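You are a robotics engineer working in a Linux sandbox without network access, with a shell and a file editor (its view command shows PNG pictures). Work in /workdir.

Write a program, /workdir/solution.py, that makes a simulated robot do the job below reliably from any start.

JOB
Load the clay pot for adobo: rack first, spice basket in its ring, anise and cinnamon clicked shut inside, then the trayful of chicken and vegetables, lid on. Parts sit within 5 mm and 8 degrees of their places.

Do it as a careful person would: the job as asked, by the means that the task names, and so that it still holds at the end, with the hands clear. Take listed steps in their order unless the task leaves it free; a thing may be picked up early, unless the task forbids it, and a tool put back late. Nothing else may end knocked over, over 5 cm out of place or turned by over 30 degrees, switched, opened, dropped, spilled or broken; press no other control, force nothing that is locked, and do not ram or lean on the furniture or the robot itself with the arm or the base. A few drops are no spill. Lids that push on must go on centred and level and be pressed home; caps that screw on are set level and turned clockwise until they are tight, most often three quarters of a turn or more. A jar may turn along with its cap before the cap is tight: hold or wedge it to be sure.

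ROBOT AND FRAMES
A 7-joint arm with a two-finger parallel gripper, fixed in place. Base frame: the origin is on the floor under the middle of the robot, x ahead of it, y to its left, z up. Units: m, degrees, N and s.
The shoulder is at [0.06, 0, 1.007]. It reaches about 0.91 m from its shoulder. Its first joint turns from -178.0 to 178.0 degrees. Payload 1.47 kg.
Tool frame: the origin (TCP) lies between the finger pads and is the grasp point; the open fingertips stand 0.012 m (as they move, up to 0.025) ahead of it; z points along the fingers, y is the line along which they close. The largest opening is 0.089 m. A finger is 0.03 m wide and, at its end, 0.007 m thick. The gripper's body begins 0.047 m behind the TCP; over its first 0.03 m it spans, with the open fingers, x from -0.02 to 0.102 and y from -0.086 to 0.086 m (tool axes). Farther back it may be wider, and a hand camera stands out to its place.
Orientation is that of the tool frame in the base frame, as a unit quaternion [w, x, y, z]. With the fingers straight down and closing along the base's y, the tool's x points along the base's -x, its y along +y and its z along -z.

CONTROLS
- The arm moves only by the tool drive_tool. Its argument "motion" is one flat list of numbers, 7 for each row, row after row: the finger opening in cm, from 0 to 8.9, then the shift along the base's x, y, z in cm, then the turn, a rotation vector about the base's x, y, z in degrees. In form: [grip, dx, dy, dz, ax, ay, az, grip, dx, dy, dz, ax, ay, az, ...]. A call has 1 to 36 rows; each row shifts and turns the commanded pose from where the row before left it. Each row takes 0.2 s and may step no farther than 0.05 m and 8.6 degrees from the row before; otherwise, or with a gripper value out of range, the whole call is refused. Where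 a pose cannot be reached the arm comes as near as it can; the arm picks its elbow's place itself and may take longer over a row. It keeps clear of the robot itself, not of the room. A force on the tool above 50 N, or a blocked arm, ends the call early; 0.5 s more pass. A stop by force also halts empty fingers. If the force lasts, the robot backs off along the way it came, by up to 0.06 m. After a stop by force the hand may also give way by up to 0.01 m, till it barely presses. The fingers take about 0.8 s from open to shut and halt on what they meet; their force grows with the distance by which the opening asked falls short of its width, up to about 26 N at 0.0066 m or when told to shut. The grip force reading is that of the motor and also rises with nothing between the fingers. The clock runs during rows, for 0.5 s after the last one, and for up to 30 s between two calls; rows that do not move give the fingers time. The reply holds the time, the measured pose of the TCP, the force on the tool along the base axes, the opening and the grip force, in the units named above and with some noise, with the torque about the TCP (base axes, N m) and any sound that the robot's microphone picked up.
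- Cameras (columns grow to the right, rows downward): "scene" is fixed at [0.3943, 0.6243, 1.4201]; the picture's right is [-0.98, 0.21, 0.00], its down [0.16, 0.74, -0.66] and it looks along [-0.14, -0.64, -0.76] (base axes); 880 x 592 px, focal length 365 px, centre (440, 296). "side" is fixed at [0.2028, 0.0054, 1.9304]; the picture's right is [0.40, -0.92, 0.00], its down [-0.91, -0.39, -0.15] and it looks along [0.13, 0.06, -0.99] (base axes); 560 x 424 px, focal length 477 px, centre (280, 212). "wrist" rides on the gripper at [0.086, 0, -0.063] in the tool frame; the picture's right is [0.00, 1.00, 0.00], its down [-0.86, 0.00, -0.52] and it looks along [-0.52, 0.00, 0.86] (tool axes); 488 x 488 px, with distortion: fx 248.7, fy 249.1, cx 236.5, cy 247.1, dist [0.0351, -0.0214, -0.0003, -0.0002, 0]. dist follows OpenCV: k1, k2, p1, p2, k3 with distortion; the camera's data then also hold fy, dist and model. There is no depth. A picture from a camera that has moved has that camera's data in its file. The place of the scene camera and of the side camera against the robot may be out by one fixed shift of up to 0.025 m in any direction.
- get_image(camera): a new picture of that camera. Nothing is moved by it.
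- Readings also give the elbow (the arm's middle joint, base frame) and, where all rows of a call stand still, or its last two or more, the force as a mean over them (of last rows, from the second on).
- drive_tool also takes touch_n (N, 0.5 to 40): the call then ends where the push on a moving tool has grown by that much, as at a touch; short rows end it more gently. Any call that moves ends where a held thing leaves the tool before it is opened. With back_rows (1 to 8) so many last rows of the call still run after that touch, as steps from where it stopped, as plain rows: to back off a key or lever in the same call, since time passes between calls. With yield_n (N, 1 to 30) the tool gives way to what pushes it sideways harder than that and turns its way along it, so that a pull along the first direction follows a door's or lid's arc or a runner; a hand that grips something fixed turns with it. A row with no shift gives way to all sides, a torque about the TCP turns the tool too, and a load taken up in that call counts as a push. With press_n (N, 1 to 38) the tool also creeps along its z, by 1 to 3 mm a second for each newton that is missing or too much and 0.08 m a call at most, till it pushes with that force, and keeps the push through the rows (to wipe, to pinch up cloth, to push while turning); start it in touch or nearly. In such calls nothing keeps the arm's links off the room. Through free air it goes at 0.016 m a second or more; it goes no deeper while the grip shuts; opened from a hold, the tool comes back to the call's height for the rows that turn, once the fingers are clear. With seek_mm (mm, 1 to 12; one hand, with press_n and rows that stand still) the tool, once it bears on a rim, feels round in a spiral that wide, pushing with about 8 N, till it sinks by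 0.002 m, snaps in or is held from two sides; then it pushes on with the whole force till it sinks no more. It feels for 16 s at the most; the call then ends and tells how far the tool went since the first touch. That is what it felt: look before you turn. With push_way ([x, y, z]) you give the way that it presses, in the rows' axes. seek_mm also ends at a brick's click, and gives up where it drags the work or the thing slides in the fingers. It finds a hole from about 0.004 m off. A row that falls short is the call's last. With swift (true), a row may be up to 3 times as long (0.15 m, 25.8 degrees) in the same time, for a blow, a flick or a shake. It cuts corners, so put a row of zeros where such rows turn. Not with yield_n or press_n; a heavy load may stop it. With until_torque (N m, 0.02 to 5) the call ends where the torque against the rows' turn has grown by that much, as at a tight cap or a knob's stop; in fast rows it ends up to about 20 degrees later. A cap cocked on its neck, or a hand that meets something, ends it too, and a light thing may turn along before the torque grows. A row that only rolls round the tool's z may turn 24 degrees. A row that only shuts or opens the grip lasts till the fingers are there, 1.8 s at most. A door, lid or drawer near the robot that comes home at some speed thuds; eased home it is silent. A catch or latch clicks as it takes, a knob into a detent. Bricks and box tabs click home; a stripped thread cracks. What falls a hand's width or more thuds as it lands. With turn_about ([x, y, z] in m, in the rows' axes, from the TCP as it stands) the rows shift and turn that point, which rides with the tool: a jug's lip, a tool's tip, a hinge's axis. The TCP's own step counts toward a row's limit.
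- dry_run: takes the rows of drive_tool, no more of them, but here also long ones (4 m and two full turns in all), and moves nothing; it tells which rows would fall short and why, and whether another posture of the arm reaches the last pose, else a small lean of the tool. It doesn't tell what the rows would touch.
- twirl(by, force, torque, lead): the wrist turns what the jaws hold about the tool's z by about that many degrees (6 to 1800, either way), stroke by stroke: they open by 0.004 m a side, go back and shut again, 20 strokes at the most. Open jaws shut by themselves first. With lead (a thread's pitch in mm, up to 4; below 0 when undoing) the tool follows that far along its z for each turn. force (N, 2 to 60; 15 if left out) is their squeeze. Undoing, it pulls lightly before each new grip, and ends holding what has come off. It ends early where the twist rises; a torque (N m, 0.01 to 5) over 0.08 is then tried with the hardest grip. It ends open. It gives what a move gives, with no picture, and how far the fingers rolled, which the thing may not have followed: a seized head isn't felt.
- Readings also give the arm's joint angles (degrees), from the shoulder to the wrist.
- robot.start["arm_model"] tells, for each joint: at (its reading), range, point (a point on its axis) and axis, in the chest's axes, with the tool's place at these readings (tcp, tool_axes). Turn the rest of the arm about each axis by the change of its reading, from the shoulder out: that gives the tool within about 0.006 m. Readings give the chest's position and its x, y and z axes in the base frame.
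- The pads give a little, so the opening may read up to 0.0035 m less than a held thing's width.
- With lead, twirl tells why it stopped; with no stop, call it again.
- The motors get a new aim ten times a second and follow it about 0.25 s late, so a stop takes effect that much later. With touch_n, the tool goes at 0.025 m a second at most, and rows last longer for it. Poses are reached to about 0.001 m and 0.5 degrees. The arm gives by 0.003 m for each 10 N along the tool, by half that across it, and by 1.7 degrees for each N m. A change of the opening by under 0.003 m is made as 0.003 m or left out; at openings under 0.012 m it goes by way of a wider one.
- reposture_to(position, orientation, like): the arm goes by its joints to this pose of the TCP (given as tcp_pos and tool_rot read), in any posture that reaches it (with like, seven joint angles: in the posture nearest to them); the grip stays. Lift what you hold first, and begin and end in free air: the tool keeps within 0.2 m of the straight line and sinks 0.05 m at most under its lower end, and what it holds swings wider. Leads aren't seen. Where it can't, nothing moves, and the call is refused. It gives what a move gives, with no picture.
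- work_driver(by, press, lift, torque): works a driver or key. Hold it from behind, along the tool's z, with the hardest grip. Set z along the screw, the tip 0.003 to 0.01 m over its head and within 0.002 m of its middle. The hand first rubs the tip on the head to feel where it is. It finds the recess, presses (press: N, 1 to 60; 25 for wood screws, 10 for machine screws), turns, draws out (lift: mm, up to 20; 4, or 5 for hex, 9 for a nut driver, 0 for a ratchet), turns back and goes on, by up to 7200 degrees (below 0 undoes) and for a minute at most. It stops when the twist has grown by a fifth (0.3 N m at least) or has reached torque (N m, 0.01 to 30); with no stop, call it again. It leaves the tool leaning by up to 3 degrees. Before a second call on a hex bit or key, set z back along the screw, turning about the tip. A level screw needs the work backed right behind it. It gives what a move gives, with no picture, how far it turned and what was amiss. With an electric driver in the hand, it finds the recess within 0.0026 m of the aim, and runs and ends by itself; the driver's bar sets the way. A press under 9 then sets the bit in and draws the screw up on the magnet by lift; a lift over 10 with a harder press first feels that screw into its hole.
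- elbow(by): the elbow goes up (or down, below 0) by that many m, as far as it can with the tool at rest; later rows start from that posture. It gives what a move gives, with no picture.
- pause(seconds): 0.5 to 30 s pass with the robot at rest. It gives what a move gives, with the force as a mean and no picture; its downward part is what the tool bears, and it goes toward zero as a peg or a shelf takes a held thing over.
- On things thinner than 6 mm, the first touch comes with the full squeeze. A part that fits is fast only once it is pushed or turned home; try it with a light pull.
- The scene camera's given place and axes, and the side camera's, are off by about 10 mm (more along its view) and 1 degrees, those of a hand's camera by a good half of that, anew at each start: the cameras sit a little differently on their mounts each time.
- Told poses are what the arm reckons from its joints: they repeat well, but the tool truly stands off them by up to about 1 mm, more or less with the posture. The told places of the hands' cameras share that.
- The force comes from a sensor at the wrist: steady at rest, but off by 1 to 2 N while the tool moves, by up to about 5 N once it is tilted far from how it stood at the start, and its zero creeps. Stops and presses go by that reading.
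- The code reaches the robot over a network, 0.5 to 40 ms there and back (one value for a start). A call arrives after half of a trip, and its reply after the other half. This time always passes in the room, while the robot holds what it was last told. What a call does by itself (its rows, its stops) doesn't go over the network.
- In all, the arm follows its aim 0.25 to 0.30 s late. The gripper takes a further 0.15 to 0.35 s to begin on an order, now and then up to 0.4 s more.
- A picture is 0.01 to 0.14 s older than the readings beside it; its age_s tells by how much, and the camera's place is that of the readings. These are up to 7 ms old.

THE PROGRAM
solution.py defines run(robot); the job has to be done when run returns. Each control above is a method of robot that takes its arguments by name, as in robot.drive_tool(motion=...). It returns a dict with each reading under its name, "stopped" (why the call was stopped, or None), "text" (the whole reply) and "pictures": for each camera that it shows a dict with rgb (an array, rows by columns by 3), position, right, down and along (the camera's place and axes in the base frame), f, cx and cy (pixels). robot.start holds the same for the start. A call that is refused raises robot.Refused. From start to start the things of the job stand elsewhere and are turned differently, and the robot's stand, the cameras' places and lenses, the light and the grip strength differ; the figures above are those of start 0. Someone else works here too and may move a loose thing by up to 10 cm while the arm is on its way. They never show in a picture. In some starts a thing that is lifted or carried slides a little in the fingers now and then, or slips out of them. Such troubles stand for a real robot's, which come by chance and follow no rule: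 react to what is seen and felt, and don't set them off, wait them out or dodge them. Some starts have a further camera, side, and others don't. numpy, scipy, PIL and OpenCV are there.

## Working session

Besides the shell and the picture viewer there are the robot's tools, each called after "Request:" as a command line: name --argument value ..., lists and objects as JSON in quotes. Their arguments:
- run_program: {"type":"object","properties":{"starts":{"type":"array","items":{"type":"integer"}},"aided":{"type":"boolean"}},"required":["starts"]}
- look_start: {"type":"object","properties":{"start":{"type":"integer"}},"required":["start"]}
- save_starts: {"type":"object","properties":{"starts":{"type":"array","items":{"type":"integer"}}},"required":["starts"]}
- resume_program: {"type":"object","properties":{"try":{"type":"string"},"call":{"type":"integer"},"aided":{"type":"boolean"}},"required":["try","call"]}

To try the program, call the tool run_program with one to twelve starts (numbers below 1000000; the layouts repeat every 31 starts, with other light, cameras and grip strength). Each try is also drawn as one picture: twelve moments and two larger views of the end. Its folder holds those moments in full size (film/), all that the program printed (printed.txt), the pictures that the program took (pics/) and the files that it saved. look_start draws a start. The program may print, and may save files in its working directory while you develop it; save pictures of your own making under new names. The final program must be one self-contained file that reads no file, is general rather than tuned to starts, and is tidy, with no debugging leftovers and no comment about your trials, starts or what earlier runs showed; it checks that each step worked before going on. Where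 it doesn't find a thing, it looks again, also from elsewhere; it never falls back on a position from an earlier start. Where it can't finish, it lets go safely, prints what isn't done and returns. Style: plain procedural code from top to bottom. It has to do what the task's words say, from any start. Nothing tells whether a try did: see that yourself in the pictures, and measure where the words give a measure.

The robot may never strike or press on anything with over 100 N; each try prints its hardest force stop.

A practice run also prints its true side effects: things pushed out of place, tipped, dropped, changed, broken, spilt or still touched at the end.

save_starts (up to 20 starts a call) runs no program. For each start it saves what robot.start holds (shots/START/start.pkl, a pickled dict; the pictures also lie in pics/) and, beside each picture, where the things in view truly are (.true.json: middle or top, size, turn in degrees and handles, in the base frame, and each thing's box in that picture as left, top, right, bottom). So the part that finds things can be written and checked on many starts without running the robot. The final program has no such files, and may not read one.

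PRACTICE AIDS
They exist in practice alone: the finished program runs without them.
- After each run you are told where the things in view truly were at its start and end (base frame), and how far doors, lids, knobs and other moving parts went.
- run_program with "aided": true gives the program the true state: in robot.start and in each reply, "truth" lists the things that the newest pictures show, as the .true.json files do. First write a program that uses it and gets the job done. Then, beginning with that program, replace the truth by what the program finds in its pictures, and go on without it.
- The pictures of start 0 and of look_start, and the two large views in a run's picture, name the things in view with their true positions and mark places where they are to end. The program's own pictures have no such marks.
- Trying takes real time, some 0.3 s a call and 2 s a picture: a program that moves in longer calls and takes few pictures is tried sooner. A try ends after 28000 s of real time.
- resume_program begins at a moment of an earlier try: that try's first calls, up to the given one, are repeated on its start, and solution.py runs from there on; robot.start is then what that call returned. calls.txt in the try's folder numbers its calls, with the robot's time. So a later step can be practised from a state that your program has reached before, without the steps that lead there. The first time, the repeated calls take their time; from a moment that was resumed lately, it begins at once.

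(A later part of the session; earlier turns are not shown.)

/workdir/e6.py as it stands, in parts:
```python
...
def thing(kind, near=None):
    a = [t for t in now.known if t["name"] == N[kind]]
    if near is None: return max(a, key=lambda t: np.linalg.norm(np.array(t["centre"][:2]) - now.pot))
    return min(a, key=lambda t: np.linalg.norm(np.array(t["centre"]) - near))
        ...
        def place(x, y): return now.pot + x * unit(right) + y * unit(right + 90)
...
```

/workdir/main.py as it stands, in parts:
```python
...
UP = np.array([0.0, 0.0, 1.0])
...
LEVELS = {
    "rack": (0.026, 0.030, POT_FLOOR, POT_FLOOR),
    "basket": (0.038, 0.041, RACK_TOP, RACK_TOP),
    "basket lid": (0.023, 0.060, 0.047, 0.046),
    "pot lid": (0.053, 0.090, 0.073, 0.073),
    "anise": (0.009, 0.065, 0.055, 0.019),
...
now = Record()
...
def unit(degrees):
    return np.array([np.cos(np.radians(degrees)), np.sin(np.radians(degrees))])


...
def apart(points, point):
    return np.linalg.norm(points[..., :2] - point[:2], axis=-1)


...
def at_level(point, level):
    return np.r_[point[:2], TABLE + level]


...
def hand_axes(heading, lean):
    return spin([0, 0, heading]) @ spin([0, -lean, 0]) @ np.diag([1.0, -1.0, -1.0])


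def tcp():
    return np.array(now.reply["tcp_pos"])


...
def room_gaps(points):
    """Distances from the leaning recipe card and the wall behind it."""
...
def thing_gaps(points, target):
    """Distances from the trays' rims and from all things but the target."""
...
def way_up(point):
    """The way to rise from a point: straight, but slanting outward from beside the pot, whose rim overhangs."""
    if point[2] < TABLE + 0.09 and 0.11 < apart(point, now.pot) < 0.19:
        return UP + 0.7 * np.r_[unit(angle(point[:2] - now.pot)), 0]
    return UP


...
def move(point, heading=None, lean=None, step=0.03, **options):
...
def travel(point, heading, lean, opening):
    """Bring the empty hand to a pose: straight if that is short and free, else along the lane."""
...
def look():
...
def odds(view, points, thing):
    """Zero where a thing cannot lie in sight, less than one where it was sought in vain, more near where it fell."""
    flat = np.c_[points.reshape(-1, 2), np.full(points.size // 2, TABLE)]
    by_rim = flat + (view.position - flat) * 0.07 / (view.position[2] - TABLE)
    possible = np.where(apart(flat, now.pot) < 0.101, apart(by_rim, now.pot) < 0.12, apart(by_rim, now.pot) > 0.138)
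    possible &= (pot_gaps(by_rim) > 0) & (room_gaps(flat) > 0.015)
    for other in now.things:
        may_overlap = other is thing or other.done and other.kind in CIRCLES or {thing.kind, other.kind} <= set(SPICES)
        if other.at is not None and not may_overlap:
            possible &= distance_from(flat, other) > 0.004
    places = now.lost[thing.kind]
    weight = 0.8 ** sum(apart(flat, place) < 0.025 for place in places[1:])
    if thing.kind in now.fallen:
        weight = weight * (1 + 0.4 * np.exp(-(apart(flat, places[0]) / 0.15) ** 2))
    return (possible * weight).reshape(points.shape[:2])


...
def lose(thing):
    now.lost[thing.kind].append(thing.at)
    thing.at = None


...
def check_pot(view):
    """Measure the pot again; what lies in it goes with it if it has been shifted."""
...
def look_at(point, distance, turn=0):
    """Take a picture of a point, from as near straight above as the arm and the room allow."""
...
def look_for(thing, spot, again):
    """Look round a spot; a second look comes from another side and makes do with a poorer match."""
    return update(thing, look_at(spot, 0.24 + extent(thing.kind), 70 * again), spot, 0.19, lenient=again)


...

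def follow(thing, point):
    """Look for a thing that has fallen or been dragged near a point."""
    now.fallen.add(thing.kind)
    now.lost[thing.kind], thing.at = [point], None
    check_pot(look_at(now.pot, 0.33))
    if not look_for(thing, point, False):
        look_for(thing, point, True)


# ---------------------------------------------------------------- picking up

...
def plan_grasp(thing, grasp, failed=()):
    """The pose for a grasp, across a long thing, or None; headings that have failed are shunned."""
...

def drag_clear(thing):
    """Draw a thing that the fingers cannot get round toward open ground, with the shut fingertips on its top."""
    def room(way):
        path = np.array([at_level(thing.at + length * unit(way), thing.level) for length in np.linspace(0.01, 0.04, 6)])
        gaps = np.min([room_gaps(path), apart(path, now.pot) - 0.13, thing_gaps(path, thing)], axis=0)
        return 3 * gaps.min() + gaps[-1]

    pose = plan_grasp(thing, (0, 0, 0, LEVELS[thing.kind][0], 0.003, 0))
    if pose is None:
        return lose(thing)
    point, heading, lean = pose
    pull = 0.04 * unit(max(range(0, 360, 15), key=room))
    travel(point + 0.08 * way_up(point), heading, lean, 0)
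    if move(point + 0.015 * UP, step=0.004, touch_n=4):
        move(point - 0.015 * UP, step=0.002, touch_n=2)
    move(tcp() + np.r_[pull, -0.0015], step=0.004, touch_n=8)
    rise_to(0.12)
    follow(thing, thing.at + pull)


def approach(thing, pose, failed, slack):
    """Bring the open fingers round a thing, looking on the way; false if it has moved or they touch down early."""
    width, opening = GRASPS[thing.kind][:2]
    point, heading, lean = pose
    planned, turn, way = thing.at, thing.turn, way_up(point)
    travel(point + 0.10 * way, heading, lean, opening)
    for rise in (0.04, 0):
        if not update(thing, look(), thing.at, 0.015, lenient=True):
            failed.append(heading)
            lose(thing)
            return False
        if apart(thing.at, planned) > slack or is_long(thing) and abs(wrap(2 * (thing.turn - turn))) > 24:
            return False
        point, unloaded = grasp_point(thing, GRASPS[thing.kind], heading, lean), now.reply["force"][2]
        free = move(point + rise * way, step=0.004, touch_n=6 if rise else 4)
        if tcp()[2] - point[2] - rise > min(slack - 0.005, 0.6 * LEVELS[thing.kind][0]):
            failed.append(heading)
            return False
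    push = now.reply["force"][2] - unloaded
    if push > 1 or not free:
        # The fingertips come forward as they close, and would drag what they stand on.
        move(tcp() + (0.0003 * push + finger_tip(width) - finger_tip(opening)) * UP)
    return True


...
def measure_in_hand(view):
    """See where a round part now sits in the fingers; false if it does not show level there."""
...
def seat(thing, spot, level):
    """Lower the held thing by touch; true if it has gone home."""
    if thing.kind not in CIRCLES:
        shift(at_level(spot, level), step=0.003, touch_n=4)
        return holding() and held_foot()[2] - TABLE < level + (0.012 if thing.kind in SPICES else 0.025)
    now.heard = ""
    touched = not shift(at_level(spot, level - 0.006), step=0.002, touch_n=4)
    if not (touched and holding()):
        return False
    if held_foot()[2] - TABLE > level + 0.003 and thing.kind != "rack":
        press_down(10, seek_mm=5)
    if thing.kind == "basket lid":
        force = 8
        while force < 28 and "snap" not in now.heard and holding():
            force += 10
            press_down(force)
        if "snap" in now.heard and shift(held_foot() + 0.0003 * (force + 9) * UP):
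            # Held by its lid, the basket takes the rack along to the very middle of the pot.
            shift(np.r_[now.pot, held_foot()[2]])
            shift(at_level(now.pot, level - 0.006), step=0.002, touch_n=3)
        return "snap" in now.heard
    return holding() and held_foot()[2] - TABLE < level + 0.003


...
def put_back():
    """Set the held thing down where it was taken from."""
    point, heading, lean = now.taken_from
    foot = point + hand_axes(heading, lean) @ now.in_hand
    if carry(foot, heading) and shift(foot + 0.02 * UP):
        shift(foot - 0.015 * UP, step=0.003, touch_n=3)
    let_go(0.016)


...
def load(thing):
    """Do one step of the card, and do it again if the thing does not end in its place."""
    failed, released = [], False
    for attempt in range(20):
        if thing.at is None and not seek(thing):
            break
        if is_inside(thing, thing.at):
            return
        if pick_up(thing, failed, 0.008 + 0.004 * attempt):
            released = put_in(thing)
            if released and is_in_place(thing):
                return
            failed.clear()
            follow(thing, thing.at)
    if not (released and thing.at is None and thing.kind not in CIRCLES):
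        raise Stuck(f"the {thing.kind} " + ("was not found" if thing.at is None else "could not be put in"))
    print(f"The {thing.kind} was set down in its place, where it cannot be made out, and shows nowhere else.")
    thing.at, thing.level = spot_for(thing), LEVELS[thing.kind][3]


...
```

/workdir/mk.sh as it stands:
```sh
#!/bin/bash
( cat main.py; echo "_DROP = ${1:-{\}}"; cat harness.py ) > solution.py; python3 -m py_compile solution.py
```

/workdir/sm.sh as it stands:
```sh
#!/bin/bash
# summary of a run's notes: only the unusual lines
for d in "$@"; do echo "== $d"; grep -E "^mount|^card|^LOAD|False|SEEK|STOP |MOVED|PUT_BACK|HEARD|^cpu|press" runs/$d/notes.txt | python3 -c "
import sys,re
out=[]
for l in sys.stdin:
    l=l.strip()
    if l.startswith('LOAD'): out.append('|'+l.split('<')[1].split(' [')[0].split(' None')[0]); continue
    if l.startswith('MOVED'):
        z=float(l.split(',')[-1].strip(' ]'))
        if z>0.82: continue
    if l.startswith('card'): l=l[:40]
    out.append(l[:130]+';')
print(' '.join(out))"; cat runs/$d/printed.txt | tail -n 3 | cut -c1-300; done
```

```bash
cd /workdir && python3 - <<'EOF'
s=open('main.py').read()
def rep(a,b,n=1):
    global s
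    assert s.count(a)==n,(a,s.count(a))
    s=s.replace(a,b)
def between(a,b,new):
    global s
    i=s.index(a); j=s.index(b,i); s=s[:i]+new+s[j:]
rep("(1 + 0.4 * np.exp(-(apart(flat, places[0]) / 0.15) ** 2))","(0.9 + 0.55 * np.exp(-(apart(flat, places[0]) / 0.12) ** 2))")
between('def drag_clear(','def approach(','''def toward_room(thing):
    """A short shift that takes a thing away from the pot, the trays' rims and its neighbours."""
    def room(way):
        path = np.array([at_level(thing.at + length * unit(way), thing.level) for length in np.linspace(0.01, 0.04, 6)])
        gaps = np.min([room_gaps(path), apart(path, now.pot) - 0.13, thing_gaps(path, thing)], axis=0)
        return 3 * gaps.min() + gaps[-1]

    return np.r_[0.04 * unit(max(range(0, 360, 15), key=room)), 0]


def drag_clear(thing):
    """Draw a thing that the fingers cannot get round toward open ground, with the shut fingertips on its top."""
    pose, pull = plan_grasp(thing, (0, 0, 0, LEVELS[thing.kind][0], 0.003, 0)), toward_room(thing)
    goal = thing.at + pull[:2]
    lose(thing)
    if pose:
        point, heading, lean = pose
        travel(point + 0.08 * way_up(point), heading, lean, 0)
        if move(point + 0.015 * UP, step=0.004, touch_n=4):
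            move(point - 0.015 * UP, step=0.002, touch_n=2)
        move(tcp() + pull - 0.0015 * UP, step=0.004, touch_n=8)
        look_for(thing, goal, False)


''')
between('def follow(','# ---------------------------------------------------------------- picking','''def follow(thing):
    """Look for a thing that has left the hand and is not in its place."""
    point, thing.at = thing.at, None
    now.fallen.add(thing.kind)
    now.lost[thing.kind] = [point]
    check_pot(look_at(now.pot, 0.33))
    if not look_for(thing, point, False):
        look_for(thing, point, True)


''')
rep("follow(thing, thing.at)","follow(thing)")
rep('''    """Set the held thing down where it was taken from."""
    point, heading, lean = now.taken_from
    foot = point + hand_axes(heading, lean) @ now.in_hand
''','''    """Set the held thing down where it was taken from, or on freer ground beside it if it had fallen there."""
    point, heading, lean = now.taken_from
    foot = point + hand_axes(heading, lean) @ now.in_hand + toward_room(now.held) * (now.held.kind in now.fallen)
''')
rep('''            # Held by its lid, the basket takes the rack along to the very middle of the pot.
''','''            # Held by its lid, the basket takes the rack along to the very middle of the pot.
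            measure_in_hand(look())
''')
open('main.py','w').write(s)
EOF
./mk.sh '{"basket lid":0.5,"rack":0.25,"basket":0.25}'; awk 'length>120{print FILENAME": "FNR}' main.py; sed -n '/^def seat/,/^def let_go/p' main.py
```

```text
def seat(thing, spot, level):
    """Lower the held thing by touch; true if it has gone home."""
    if thing.kind not in CIRCLES:
        shift(at_level(spot, level), step=0.003, touch_n=4)
        return holding() and held_foot()[2] - TABLE < level + (0.012 if thing.kind in SPICES else 0.025)
    now.heard = ""
    touched = not shift(at_level(spot, level - 0.006), step=0.002, touch_n=4)
    if not (touched and holding()):
        return False
    if held_foot()[2] - TABLE > level + 0.003 and thing.kind != "rack":
        press_down(10, seek_mm=5)
    if thing.kind == "basket lid":
        force = 8
        while force < 28 and "snap" not in now.heard and holding():
            force += 10
            press_down(force)
        if "snap" in now.heard and shift(held_foot() + 0.0003 * (force + 9) * UP):
            # Held by its lid, the basket takes the rack along to the very middle of the pot.
            measure_in_hand(look())
            shift(np.r_[now.pot, held_foot()[2]])
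            shift(at_level(now.pot, level - 0.006), step=0.002, touch_n=3)
        return "snap" in now.heard
    return holding() and held_foot()[2] - TABLE < level + 0.003


def let_go(clearance):
```

Request:
run_program --starts '[57,18,19,20]' --aided true

```text
start 57: the program ran to its end; ended at 644 s after 372 calls; force stops 0; side effects: none; picture: runs/027_start57/film.png
truly, at the start (base frame, m): clay pot middle [0.402, 0.054, 0.781], turned -92.0 degrees; braising rack middle [0.646, -0.365, 0.753], turned 92.0 degrees; spice basket middle [0.632, 0.339, 0.763], turned 92.0 degrees; clay pot lid middle [0.4, -0.36, 0.767], turned -3.0 degrees; large star anise middle [0.588, 0.5, 0.748], turned -78.0 degrees; thick cinnamon quill middle [0.662, 0.501, 0.749], turned 91.0 degrees; plump drumstick middle [0.386, 0.344, 0.762], turned -32.0 degrees; plump drumstick middle [0.385, 0.417, 0.762], turned -25.0 degrees; large shiitake cap middle [0.34, 0.48, 0.755], turned -85.0 degrees; large shiitake cap middle [0.356, 0.547, 0.755], turned -15.0 degrees; small garlic head middle [0.413, 0.486, 0.763], turned -85.0 degrees; ginger chunk middle [0.487, 0.392, 0.753], turned -56.0 degrees; red onion half middle [0.457, 0.545, 0.756], turned -55.0 degrees; spice basket lid middle [0.629, 0.429, 0.755], turned 92.0 degrees; yellow tray middle [0.404, 0.445, 0.747], turned -85.0 degrees
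truly, at the end (base frame, m): clay pot middle [0.402, 0.054, 0.781], turned -92.0 degrees; braising rack middle [0.403, 0.054, 0.761], turned 92.0 degrees; spice basket middle [0.402, 0.055, 0.774], turned 90.0 degrees; clay pot lid middle [0.402, 0.054, 0.839], turned -7.0 degrees; large star anise middle [0.404, 0.056, 0.763], turned -73.0 degrees; thick cinnamon quill middle [0.402, 0.059, 0.773], turned -62.0 degrees; plump drumstick middle [0.344, 0.067, 0.773], turned -128.0 degrees; plump drumstick middle [0.463, 0.057, 0.773], turned 65.0 degrees; large shiitake cap middle [0.449, 0.0, 0.766], turned -42.0 degrees; large shiitake cap middle [0.364, -0.003, 0.766], turned -9.0 degrees; small garlic head middle [0.404, -0.016, 0.774], turned -79.0 degrees; ginger chunk middle [0.422, 0.123, 0.764], turned 10.0 degrees; red onion half middle [0.377, 0.118, 0.767], turned -40.0 degrees; spice basket lid middle [0.402, 0.055, 0.798], turned 94.0 degrees; leaflet middle [0.647, 0.065, 0.873], turned -90.0 degrees; yellow tray middle [0.404, 0.445, 0.747], turned -85.0 degrees

start 18: the program ran to its end; ended at 679 s after 403 calls; force stops 0; side effects: none; picture: runs/027_start18/film.png
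truly, at the start (base frame, m): clay pot middle [0.404, -0.123, 0.781], turned -92.0 degrees; braising rack middle [0.645, -0.534, 0.753], turned 90.0 degrees; spice basket middle [0.627, 0.141, 0.763], turned 90.0 degrees; clay pot lid middle [0.408, -0.461, 0.767], turned 87.0 degrees; large star anise middle [0.59, 0.305, 0.748], turned -80.0 degrees; thick cinnamon quill middle [0.664, 0.302, 0.749], turned 88.0 degrees; plump drumstick middle [0.391, 0.116, 0.762], turned -36.0 degrees; plump drumstick middle [0.395, 0.189, 0.762], turned -29.0 degrees; large shiitake cap middle [0.355, 0.255, 0.755], turned -90.0 degrees; large shiitake cap middle [0.377, 0.32, 0.755], turned -20.0 degrees; small garlic head middle [0.429, 0.255, 0.763], turned -90.0 degrees; ginger chunk middle [0.495, 0.156, 0.753], turned -61.0 degrees; red onion half middle [0.477, 0.31, 0.756], turned -60.0 degrees; spice basket lid middle [0.628, 0.231, 0.755], turned 90.0 degrees; leaflet middle [0.647, -0.135, 0.873], turned -90.0 degrees
truly, at the end (base frame, m): clay pot middle [0.405, -0.123, 0.781], turned -92.0 degrees; braising rack middle [0.407, -0.122, 0.761], turned 73.0 degrees; spice basket middle [0.406, -0.123, 0.774], turned 87.0 degrees; clay pot lid middle [0.405, -0.122, 0.839], turned 91.0 degrees; large star anise middle [0.406, -0.122, 0.763], turned -71.0 degrees; thick cinnamon quill middle [0.403, -0.127, 0.773], turned -17.0 degrees; plump drumstick middle [0.464, -0.115, 0.773], turned 69.0 degrees; plump drumstick middle [0.344, -0.109, 0.773], turned -137.0 degrees; large shiitake cap middle [0.452, -0.175, 0.766], turned -46.0 degrees; large shiitake cap middle [0.368, -0.18, 0.766], turned -5.0 degrees; small garlic head middle [0.412, -0.198, 0.774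], turned -77.0 degrees; ginger chunk middle [0.428, -0.055, 0.764], turned -176.0 degrees; red onion half middle [0.382, -0.058, 0.767], turned -38.0 degrees; spice basket lid middle [0.406, -0.123, 0.798], turned 48.0 degrees; leaflet middle [0.647, -0.135, 0.873], turned -90.0 degrees; yellow tray middle [0.417, 0.215, 0.747], turned -90.0 degrees

start 19: the program ran to its end; ended at 947 s after 580 calls; force stops 0; side effects: none; picture: runs/027_start19/film.png
truly, at the start (base frame, m): clay pot middle [0.459, 0.058, 0.781], turned -92.0 degrees; braising rack middle [0.692, -0.345, 0.753], turned 90.0 degrees; spice basket middle [0.685, 0.365, 0.763], turned 95.0 degrees; clay pot lid middle [0.453, -0.256, 0.767], turned 87.0 degrees; large star anise middle [0.633, 0.524, 0.748], turned -75.0 degrees; thick cinnamon quill middle [0.707, 0.528, 0.749], turned 94.0 degrees; plump drumstick middle [0.43, 0.294, 0.762], turned -36.0 degrees; plump drumstick middle [0.434, 0.367, 0.762], turned -29.0 degrees; large shiitake cap middle [0.395, 0.433, 0.755], turned -90.0 degrees; large shiitake cap middle [0.416, 0.498, 0.755], turned -20.0 degrees; small garlic head middle [0.468, 0.433, 0.763], turned -90.0 degrees; ginger chunk middle [0.534, 0.333, 0.753], turned -61.0 degrees; red onion half middle [0.516, 0.488, 0.756], turned -60.0 degrees; spice basket lid middle [0.677, 0.454, 0.755], turned 95.0 degrees; yellow tray middle [0.456, 0.393, 0.747], turned -90.0 degrees
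truly, at the end (base frame, m): clay pot middle [0.459, 0.058, 0.781], turned -92.0 degrees; braising rack middle [0.46, 0.058, 0.761], turned 87.0 degrees; spice basket middle [0.461, 0.058, 0.774], turned 93.0 degrees; clay pot lid middle [0.453, -0.256, 0.767], turned 87.0 degrees; large star anise middle [0.461, 0.059, 0.763], turned -74.0 degrees; thick cinnamon quill middle [0.462, 0.06, 0.773], turned 13.0 degrees; plump drumstick middle [0.429, 0.294, 0.762], turned -36.0 degrees; plump drumstick middle [0.433, 0.367, 0.762], turned -29.0 degrees; large shiitake cap middle [0.393, 0.433, 0.755], turned -90.0 degrees; large shiitake cap middle [0.415, 0.498, 0.755], turned -20.0 degrees; small garlic head middle [0.467, 0.433, 0.763], turned -90.0 degrees; ginger chunk middle [0.533, 0.334, 0.753], turned -61.0 degrees; red onion half middle [0.515, 0.488, 0.756], turned -60.0 degrees; spice basket lid middle [0.608, 0.312, 0.759], turned 85.0 degrees
Stopped: the basket lid was not found. Not done: basket lid, drumstick, drumstick, shiitake, shiitake, onion, ginger, garlic, pot lid

start 20: the program ran to its end; ended at 733 s after 440 calls; force stops 0; side effects: none; picture: runs/027_start20/film.png
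truly, at the start (base frame, m): clay pot middle [0.456, 0.079, 0.781], turned -93.0 degrees; braising rack middle [0.692, -0.316, 0.753], turned 86.0 degrees; spice basket middle [0.688, 0.343, 0.763], turned 91.0 degrees; clay pot lid middle [0.441, -0.246, 0.767], turned 89.0 degrees; large star anise middle [0.647, 0.505, 0.748], turned -79.0 degrees; thick cinnamon quill middle [0.721, 0.504, 0.749], turned 90.0 degrees; plump drumstick middle [0.427, 0.305, 0.762], turned -35.0 degrees; plump drumstick middle [0.43, 0.378, 0.762], turned -28.0 degrees; large shiitake cap middle [0.388, 0.443, 0.755], turned -88.0 degrees; large shiitake cap middle [0.407, 0.509, 0.755], turned -18.0 degrees; small garlic head middle [0.461, 0.446, 0.763], turned -88.0 degrees; ginger chunk middle [0.531, 0.348, 0.753], turned -59.0 degrees; red onion half middle [0.508, 0.502, 0.756], turned -58.0 degrees; spice basket lid middle [0.686, 0.433, 0.755], turned 91.0 degrees; leaflet middle [0.697, 0.065, 0.873], turned -90.0 degrees
truly, at the end (base frame, m): clay pot middle [0.456, 0.079, 0.781], turned -93.0 degrees; braising rack middle [0.458, 0.079, 0.761], turned 85.0 degrees; spice basket middle [0.458, 0.079, 0.774], turned 109.0 degrees; clay pot lid middle [0.458, 0.081, 0.839], turned 88.0 degrees; large star anise middle [0.458, 0.079, 0.763], turned -62.0 degrees; thick cinnamon quill middle [0.46, 0.082, 0.773], turned -80.0 degrees; plump drumstick middle [0.397, 0.087, 0.773], turned -125.0 degrees; plump drumstick middle [0.515, 0.087, 0.773], turned 65.0 degrees; large shiitake cap middle [0.505, 0.024, 0.766], turned -37.0 degrees; large shiitake cap middle [0.42, 0.022, 0.766], turned 9.0 degrees; small garlic head middle [0.461, 0.009, 0.774], turned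 -82.0 degrees; ginger chunk middle [0.475, 0.149, 0.764], turned 12.0 degrees; red onion half middle [0.431, 0.141, 0.767], turned -26.0 degrees; spice basket lid middle [0.458, 0.079, 0.798], turned 86.0 degrees; leaflet middle [0.7, 0.058, 0.873], turned -90.0 degrees; yellow tray middle [0.451, 0.405, 0.747], turned -88.0 degrees
```

```bash
cd /workdir && ./sm.sh 027_start{57,18,19,20} | sed -E 's/mount.*\|rack/|rack/' | cut -c1-700; for r in runs/027*; do grep -A4 "HEARD snap" $r/notes.txt | grep -E "in_hand|HELD"; done | cut -c1-100
```

```text
== 027_start57
|rack |basket |anise |cinnamon |basket lid HEARD snap; press (18,) {} t: 286.6 foot 0.0451 []; |drumstick |drumstick |shiitake |shiitake |onion |ginger |garlic |pot lid cpu 41;
== 027_start18
|rack |basket |anise |cinnamon |basket lid STOP INJECTED DROP at [0.4961, 0.229, 0.8808]; => put_in False; MOVED spice basket lid [0.628, 0.231, 0.755] [0.587, 0.256, 0.755]; HEARD snap; press (18,) {} t: 326.9 foot 0.0455 []; |drumstick |drumstick |shiitake |shiitake |onion |ginger |garlic |pot lid cpu 42;
== 027_start19
|rack |basket |anise |cinnamon |basket lid STOP INJECTED DROP at [0.5179, 0.4517, 0.8824]; => put_in False; MOVED spice basket lid [0.677, 0.454, 0.755] [0.579, 0.459, 0.765]; => approach False; in_hand False [-0.9 -0.  49.9] err [ -4.1 -10. ] dz -14 tilt 0; PUT_BACK; => put_in False; in_hand False [ 1.9 -0.  49.9] err [-1.3 -1. ] dz -10 tilt 5; PUT_BACK; => put_in False; in_hand False [-1.   0.  49.6] err [-9.4 -8.1] dz -14 tilt 0; PUT_BACK; => put_in False; in_hand False [-0.9 -0.  50.1] err [-4.7 -3.2] dz -8 tilt 8; PUT_BACK; => put_in False; STOP stopped in row 3: the held thing left the tool; the commanded pose is now the measured one; => put_in False; in_hand False [-0.   0.  48.8] err
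Stopped: the basket lid was not found. Not done: basket lid, drumstick, drumstick, shiitake, shiitake, onion, ginger, garlic, pot lid
== 027_start20
|rack |basket STOP INJECTED DROP at [0.4935, 0.3407, 0.888]; => put_in False; MOVED spice basket [0.688, 0.343, 0.763] [0.581, 0.337, 0.767]; in_hand False [-0.6 -0.  45.4] err [-8.6 -4.1] dz -3 tilt 16; PUT_BACK; => put_in False; |anise |cinnamon |basket lid HEARD snap; press (18,) {} t: 376.5 foot 0.0401 []; |drumstick |drumstick |shiitake |shiitake |onion |ginger |garlic |pot lid MOVED clay pot lid [0.441, -0.246, 0.767] [0.491, -0.224, 0.767]; => approach False; SEEK <pot lid None>; cpu 45;
   view38 HELD off [1. 1. 0.] tilt 1
   in_hand True [-0.5 -0.4 37.7] err [-0.9  0.1] dz -0 tilt 1
   view43 HELD off [1. 2. 6.] tilt 0
   in_hand True [-10.8  -0.8  40.9] err [-4.2  0.3] dz -5 tilt 0
   view34 HELD off [ 0. -1.  1.] tilt 0
   in_hand True [-0.2 -0.  35.3] err [ 0.  -0.6] dz 0 tilt 0
```

```bash
cd /workdir && wc -l main.py && sed -n 1,400p main.py
```

```text
1166 main.py
"""Load the clay pot for adobo, guided by the wrist camera and the wrist's force sensor.

Lengths are in m, angles in degrees. Levels are heights above the table. The hand's attitude is a
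heading (the side on which its camera stands) and a lean of the fingers toward that side.
"""

from collections import defaultdict
from itertools import combinations
from types import SimpleNamespace as Record

import cv2
import numpy as np
from scipy.optimize import least_squares
from scipy.spatial.transform import Rotation

SHOULDER = np.array([0.06, 0.0])
UP = np.array([0.0, 0.0, 1.0])
WIDE_OPEN = 0.089
TABLE = 0.74
TRAY_FLOOR, POT_FLOOR, RACK_TOP, POT_MIDDLE, CARRY_LEVEL, TRAVEL_LEVEL = 0.004, 0.008, 0.015, 0.06, 0.103, 0.18
CARD_HALF_WIDTH, CARD_HEIGHT, CARD_SLOPE, WALL_BEHIND_CARD = 0.21, 0.266, 0.558, 0.196

# Round parts are known by their circles: (radius, height above the foot).
CIRCLES = {
    "pot": [(0.1005, 0.008), (0.1155, 0.072), (0.1255, 0.082), (0.130, 0.082)],
    "rack": [(0.096, 0.006), (0.031, 0.0245)],
    "rack edge": [(0.096, 0.006)],
    "basket": [(0.0248, 0.0375), (0.0273, 0.0375)],
    "basket lid": [(0.031, 0.0075), (0.009, 0.020), (0.0078, 0.023)],
    "pot lid": [(0.1225, 0.004)],
    "knob": [(0.018, 0.047)],
}

# Other things are known by outline and colour. An outline is a row of discs (place on the long axis,
# radius), a straight breadth on either side of that axis, and its height above the foot.
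OUTLINES = {
    "anise": ([(0, 0.0115)], 0, 0.002),
    "cinnamon": ([(-0.009, 0.0075), (0.009, 0.0075)], 0, 0.003),
    "drumstick": ([(-0.037, 0.006), (-0.012, 0.012), (0.008, 0.0195), (0.022, 0.021), (0.036, 0.016)], 0, 0.018),
    "shiitake": ([(0, 0.0205)], 0, 0.006),
    "upturned shiitake": ([(0, 0.018)], 0, 0.017),
    "onion": ([(0, 0.0215)], 0, 0.009),
    "upturned onion": ([(0, 0.023)], 0, 0.023),
    "ginger": ([(-0.011, 0.0125), (0.011, 0.0125)], 0, 0.011),
    "garlic": ([(0, 0.020)], 0, 0.019),
    "spice tray": ([(-0.104, 0.015), (0.104, 0.015)], 0.059, 0.012),
    "food tray": ([(-0.129, 0.015), (0.129, 0.015)], 0.094, 0.012),
}

# A second way to know a thing that is no longer as it was laid out.
OTHER_LOOKS = {"shiitake": "upturned shiitake", "onion": "upturned onion", "pot lid": "knob"}

# The turn after which an outline that is not round looks the same again.
PERIODS = {"anise": 45, "cinnamon": 180, "drumstick": 360, "ginger": 180, "spice tray": 180, "food tray": 180}

# Mean and spread of log(red / green), log(blue / green) and log brightness against the surroundings.
COLOURS = {
    "anise": [((0.33, -0.4, -1.8), (0.3, 0.37, 0.6)), ((0.45, -0.35, -2.4), (0.25, 0.25, 0.55))],
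    "cinnamon": [((0.49, -0.63, -0.95), (0.15, 0.25, 0.65))],
    "drumstick": [((0.13, -0.1, 0.1), (0.05, 0.13, 0.6)), ((0.33, -0.1, -0.3), (0.13, 0.13, 0.7))],
    "shiitake": [((0.3, -0.52, -0.95), (0.15, 0.33, 0.7))],
    "upturned shiitake": [((0.19, -0.44, -0.15), (0.04, 0.09, 0.6))],
    "onion": [((0.6, 0.2, -0.7), (0.25, 0.22, 1.0))],
    "upturned onion": [((0.065, 0.05, 0.1), (0.032, 0.06, 0.7))],
    "ginger": [((0.205, -0.46, 0), (0.042, 0.12, 0.7))],
    "garlic": [((0.055, -0.14, 0.1), (0.038, 0.12, 1.0))],
    "spice tray": [((-0.01, -0.01, 0), (0.04, 0.06, 1.0))],
    "food tray": [((0.08, -0.65, 0), (0.05, 0.25, 1.0))],
}

# The score from which a match counts.
SURE = {"pot": 0.45, "rack": 0.5, "rack edge": 0.45, "basket": 0.62, "basket lid": 0.55, "pot lid": 0.55,
        "knob": 0.45, "anise": 0.21, "cinnamon": 0.35, "drumstick": 0.36, "shiitake": 0.35, "onion": 0.25,
        "ginger": 0.33, "garlic": 0.28, "upturned shiitake": 0.42, "upturned onion": 0.3,
        "spice tray": 0.3, "food tray": 0.3}

# A loose thing that has just been set down in the shade of the pot need only show faintly.
FAINT = 0.15

# Width between the pads, opening on the way down, how far under the width to close,
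# height of the fingertips above the foot, depth of pad in use, and the grasp's place on the long axis.
GRASPS = {
    "rack": (0.064, 0.089, 0.012, 0.010, 0.016, 0),
    "basket": (0.056, 0.074, 0.012, 0.022, 0.016, 0),
    "basket lid": (0.018, 0.040, 0.018, 0.0125, 0.010, 0),
    "pot lid": (0.035, 0.070, 0.035, 0.034, 0.018, 0),
    "anise": (0.026, 0.038, 0.003, 0.001, 0.008, 0),
    "cinnamon": (0.014, 0.032, 0.004, 0.001, 0.009, 0),
    "drumstick": (0.021, 0.045, 0.007, 0.004, 0.020, -0.03),
    "shiitake": (0.041, 0.060, 0.003, 0.002, 0.015, 0),
    "onion": (0.047, 0.064, 0.004, 0.002, 0.015, 0),
    "ginger": (0.026, 0.037, 0.004, 0.002, 0.015, 0),
    "garlic": (0.041, 0.060, 0.004, 0.008, 0.020, 0),
}

# Height, then the level of the foot in the pot: for a last look, when let go, and at rest.
LEVELS = {
    "rack": (0.026, 0.030, POT_FLOOR, POT_FLOOR),
    "basket": (0.038, 0.041, RACK_TOP, RACK_TOP),
    "basket lid": (0.023, 0.060, 0.047, 0.046),
    "pot lid": (0.053, 0.090, 0.073, 0.073),
    "anise": (0.009, 0.065, 0.055, 0.019),
    "cinnamon": (0.010, 0.062, 0.047, 0.028),
    "drumstick": (0.038, 0.040, 0.016, RACK_TOP),
    "shiitake": (0.021, 0.040, 0.016, RACK_TOP),
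    "onion": (0.025, 0.040, 0.016, RACK_TOP),
    "ginger": (0.019, 0.040, 0.016, RACK_TOP),
    "garlic": (0.039, 0.040, 0.016, RACK_TOP),
}

# The recipe card's steps: what, how far from the pot's middle, and how far round from its back.
STEPS = [
    ("rack", 0, 0),
    ("basket", 0, 0),
    ("anise", 0, 0),
    ("cinnamon", 0, 0),
    ("basket lid", 0, 0),
    ("drumstick", 0.062, 7),
    ("drumstick", 0.062, 171),
    ("shiitake", 0.071, -50),
    ("shiitake", 0.071, -124),
    ("onion", 0.069, 111),
    ("ginger", 0.071, 72),
    ("garlic", 0.071, -87),
    ("pot lid", 0, 0),
]
SPICES = ("cinnamon", "anise")
FOOD = ("drumstick", "onion", "shiitake", "garlic", "ginger")
TRAY_LOADS = {"spice tray": ("basket lid", "basket", *SPICES), "food tray": FOOD}

# All that the robot knows at the moment.
now = Record()


class Stuck(Exception):
    """The job cannot go on."""


# ---------------------------------------------------------------- geometry

def spin(degrees):
    return cv2.Rodrigues(np.radians(np.asarray(degrees, float)))[0]


def unit(degrees):
    return np.array([np.cos(np.radians(degrees)), np.sin(np.radians(degrees))])


def angle(vector):
    return np.degrees(np.arctan2(vector[1], vector[0]))


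def wrap(degrees):
    return (degrees + 180) % 360 - 180


def apart(points, point):
    return np.linalg.norm(points[..., :2] - point[:2], axis=-1)


def bearing(point):
    return angle(point[:2] - SHOULDER)


def at_level(point, level):
    return np.r_[point[:2], TABLE + level]


def outline_distance(points, discs, breadth, turn):
    """Distance from an outline about the origin, below zero inside it."""
    places, radii = np.array(discs).T
    along, across = points @ unit(turn), np.maximum(np.abs(points @ unit(turn + 90)) - breadth, 0)
    return np.hypot(along - np.clip(along, places[0], places[-1]), across) - np.interp(along, places, radii)


def star_distance(points, turn):
    """Distance from the outline of the anise's eight-pointed star."""
    radius, rays = np.linalg.norm(points, axis=-1), (angle(np.moveaxis(points, -1, 0)) - turn) / 45
    return (radius - 0.009 - 0.01 * np.abs(rays % 1 - 0.5)) / np.hypot(1, 0.013 / np.maximum(radius, 0.008))


def discs_of(kind):
    return OUTLINES[kind][0] if kind in OUTLINES else [(0, max(CIRCLES[kind])[0])]


def is_long(thing):
    return len(discs_of(thing.kind)) > 1


def distance_from(points, thing):
    breadth = OUTLINES[thing.kind][1] if thing.kind in OUTLINES else 0
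    return outline_distance(points[..., :2] - thing.at, discs_of(thing.kind), breadth, thing.turn)


def first(kind):
    return next(thing for thing in now.things if thing.kind == kind)


def level_under(kind, point):
    """The level on which a thing of this kind would stand at this point."""
    kind = next((usual for usual, other in OTHER_LOOKS.items() if other == kind), kind)
    if kind not in LEVELS:
        return 0
    off_centre = apart(point, now.pot)
    if off_centre < {"pot lid": 0.05, "basket lid": 0.015}.get(kind, 0.022):
        return LEVELS[kind][3]
    if off_centre < 0.12:
        return RACK_TOP if first("rack").done else POT_FLOOR
    return TRAY_FLOOR if any(distance_from(point, tray) < 0 for tray in now.trays) else 0


# ---------------------------------------------------------------- the arm and the room round it

def hand_axes(heading, lean):
    return spin([0, 0, heading]) @ spin([0, -lean, 0]) @ np.diag([1.0, -1.0, -1.0])


def tcp():
    return np.array(now.reply["tcp_pos"])


def tool_axes():
    w, x, y, z = now.reply["tool_rot"]
    return Rotation.from_quat([x, y, z, w]).as_matrix()


def attitude():
    axes = tool_axes()
    heading = angle(axes[:, 1]) + 90
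    return heading, np.degrees(np.arctan2(axes[:2, 2] @ unit(heading), -axes[2, 2]))


def arm_chain(joints):
    """The tool's place and axes, and each joint's point and axis, at these joint angles."""
    model = now.robot.start["arm_model"]
    turn, origin = np.eye(3), np.array(now.robot.start["chest position"])
    points, axes = [], []
    for axis, point, change in zip(np.array(model["axis"]), np.array(model["point"]), joints - model["at"]):
        points.append(origin + turn @ point)
        axes.append(turn @ axis)
        step = spin(axis * change)
        origin, turn = origin + turn @ (point - step @ point), turn @ step
    return origin + turn @ model["tcp"], turn @ np.array(model["tool_axes"]).T, np.array(points), np.array(axes)


def posture(point, heading, lean):
    """Joint angles for a pose with the elbow up and clear of all limits, or None."""
    wanted = hand_axes(heading, lean)
    joints = np.array([bearing(point), 20, 0, 80, 0, 70, wrap(bearing(point) - heading)], float)
    free = [0, 1, 3, 4, 5, 6]
    for _ in range(25):
        at, turn, points, axes = arm_chain(joints)
        miss = np.r_[point - at, 0.2 * Rotation.from_matrix(wanted @ turn.T).as_rotvec()]
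        if np.linalg.norm(miss) < 3e-4:
            inside = (joints > [-170, -60, -1, 31, -110, 12, -165]) & (joints < [170, 100, 1, 166, 110, 150, 165])
            return joints if inside.all() else None
        slope = np.vstack([np.cross(axes, at - points).T, 0.2 * axes.T])[:, free]
        step = np.degrees(slope.T @ np.linalg.solve(slope @ slope.T + 1e-5 * np.eye(6), miss))
        joints[free] += step * min(1, 20 / np.abs(step).max())
    return None


def finger_tip(width):
    """How far the fingertips stand ahead of the TCP."""
    return np.sqrt(0.055 ** 2 - (width / 2 - 0.008) ** 2) - 0.030


def hand_balls(width):
    """Balls (x, y, z, radius) in the tool frame that cover the hand, its camera and the wrist."""
    tip, half = finger_tip(width), width / 2
    knuckle = np.array([0.046 + 0.4 * width, -0.044 - 3.2 * width ** 2])
    root = np.array([half + 0.010, tip - 0.053])
    balls = [(0.092, 0, -0.084, 0.021), (-0.046, 0, -0.094, 0.013), (-0.046, 0, -0.110, 0.013)]
    balls += [(0, 0, z, 0.042) for z in np.arange(-0.29, -0.14, 0.035)]
    for side in (-1, 1):
        balls += [(x, side * (half + 0.0035), tip - 0.0035, 0.0035) for x in (-0.012, 0, 0.012)]
        balls += [(x, side * (half + 0.007), tip - back, 0.007)
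                  for x in (-0.008, 0.008) for back in (0.017, 0.029, 0.041)]
        balls += [(0, side * y, z, 0.008) for y, z in np.linspace(root, knuckle, 4)]
        balls += [(0, side * 0.028, -0.071, 0.024), (0, side * 0.02, -0.115, 0.033)]
    return np.array(balls)


def room_gaps(points):
    """Distances from the leaning recipe card and the wall behind it."""
    ahead = (points[..., :2] - now.card) @ unit(now.facing)
    along = (points[..., :2] - now.card) @ unit(now.facing + 90)
    level = points[..., 2] - TABLE
    face = (CARD_SLOPE * level - ahead) / np.hypot(1, CARD_SLOPE)
    card = np.max([np.abs(along) - CARD_HALF_WIDTH, face, -ahead, level - CARD_HEIGHT], axis=0)
    return np.minimum(card, WALL_BEHIND_CARD - ahead)


def pot_gaps(points):
    """Distances from the pot's handles, wall and rim."""
    section = np.c_[apart(points, now.pot), points[:, 2] - TABLE]
    gaps = [np.linalg.norm(points - at_level(now.pot + 0.14 * unit(now.facing + turn), 0.062), axis=1) - 0.013
            for turn in (-99, -90, -81, 81, 90, 99)]
    for start, end, thickness in (((0.105, 0.008), (0.121, 0.067), 0.005), ((0.128, 0.068), (0.128, 0.080), 0.003)):
        side = np.subtract(end, start)
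        share = np.clip((section - start) @ side / (side @ side), 0, 1)
        gaps.append(np.linalg.norm(section - start - share[:, None] * side, axis=1) - thickness)
    return np.min(gaps, axis=0)


def thing_gaps(points, target):
    """Distances from the trays' rims and from all things but the target."""
    level = points[:, 2] - TABLE
    gaps = [np.ones(len(points))]
    gaps += [np.maximum(np.abs(distance_from(points, tray) + 0.004) - 0.005, level - 0.014) for tray in now.trays]
    for thing in now.things:
        if thing is not target and thing.at is not None and not (thing.kind == "rack" and thing.done):
            gaps.append(np.maximum(distance_from(points, thing), level - thing.level - LEVELS[thing.kind][0]))
    return np.min(gaps, axis=0)


def way_up(point):
    """The way to rise from a point: straight, but slanting outward from beside the pot, whose rim overhangs."""
    if point[2] < TABLE + 0.09 and 0.11 < apart(point, now.pot) < 0.19:
        return UP + 0.7 * np.r_[unit(angle(point[:2] - now.pot)), 0]
    return UP


def hand_gaps(point, heading, lean, width, target=None, rises=(0,)):
    """The hand's least distances from the room, the pot and the other things, at a pose and on its way up."""
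    balls, way = hand_balls(width), way_up(point)
    centres = point + balls[:, :3] @ hand_axes(heading, lean).T
    points, radii = np.vstack([centres + rise * way for rise in rises]), np.tile(balls[:, 3], len(rises))
    return np.min([room_gaps(points), pot_gaps(points), thing_gaps(points, target)] - radii, axis=1)


def crowding(gaps):
    """A cost that is zero where the hand has room enough."""
    return np.maximum([0.015, 0.005, 0.006] - gaps, 0) @ [3000, 5000, 2000]


def cheapest(options):
    """Of the poses (cost, point, heading, lean), the cheapest that the arm reaches and can rise from, or None."""
    for cost, point, heading, lean in sorted(options, key=lambda option: option[0]):
        if cost < 150 and all(posture(point + rise * UP, heading, lean) is not None for rise in (0, 0.1)):
            return point, heading, lean
    return None


# ---------------------------------------------------------------- motion

def send(rows, **options):
    """Run rows of shift and turn with the present opening; true if none was stopped."""
    for start in range(0, len(rows), 36):
        motion = [float(value) for row in rows[start:start + 36] for value in (100 * now.opening, *row)]
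        now.reply = now.robot.drive_tool(motion=motion, **options)
        now.heard += str(now.reply.get("heard"))
        if now.reply["stopped"]:
            return False
    return True


def still(count):
    return [np.zeros(6)] * count


def waypoints(point, heading, lean, step):
    """Poses on the straight way to a pose; the hand turns the way round that spares its last joint."""
    start, (heading0, lean0) = tcp(), attitude()
    heading0 = bearing(start) + wrap(heading0 - bearing(start))
    heading = bearing(point) + wrap(heading - bearing(point))
    count = int(max(np.linalg.norm(point - start) / step, np.hypot(heading - heading0, lean - lean0) / 7)) + 1
    poses = np.linspace([*start, heading0, lean0], [*point, heading, lean], count + 1)[1:]
    return [(pose[:3], pose[3], pose[4]) for pose in poses]


def move(point, heading=None, lean=None, step=0.03, **options):
    if heading is None:
        heading, lean = now.heading, now.lean
    now.heading, now.lean = heading, lean
    rows, before, axes = [], tcp(), tool_axes()
    for place, *turned in waypoints(point, heading, lean, step):
        turn = Rotation.from_matrix(hand_axes(*turned) @ axes.T).as_rotvec(degrees=True)
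        parts = int(np.linalg.norm(turn) / 8) + 1
        rows += [np.r_[100 * (place - before), turn] / parts] * parts
        before, axes = place, hand_axes(*turned)
    return send(rows + still(2), **options)


def rise_to(level):
    missing = TABLE + level - tcp()[2]
    if missing > 0.005:
        move(tcp() + missing * way_up(tcp()))


def grip(opening):
    """Set the opening and wait till the fingers stand."""
    now.opening = float(np.clip(opening, 0, WIDE_OPEN))
    width = None
    for _ in range(6):
        undisturbed = send(still(6 if width is None else 2))
        before, width = width, now.reply["width"] if undisturbed else None
        if undisturbed and (abs(width - now.opening) < 0.001 or before and abs(width - before) < 0.0006):
            break
```

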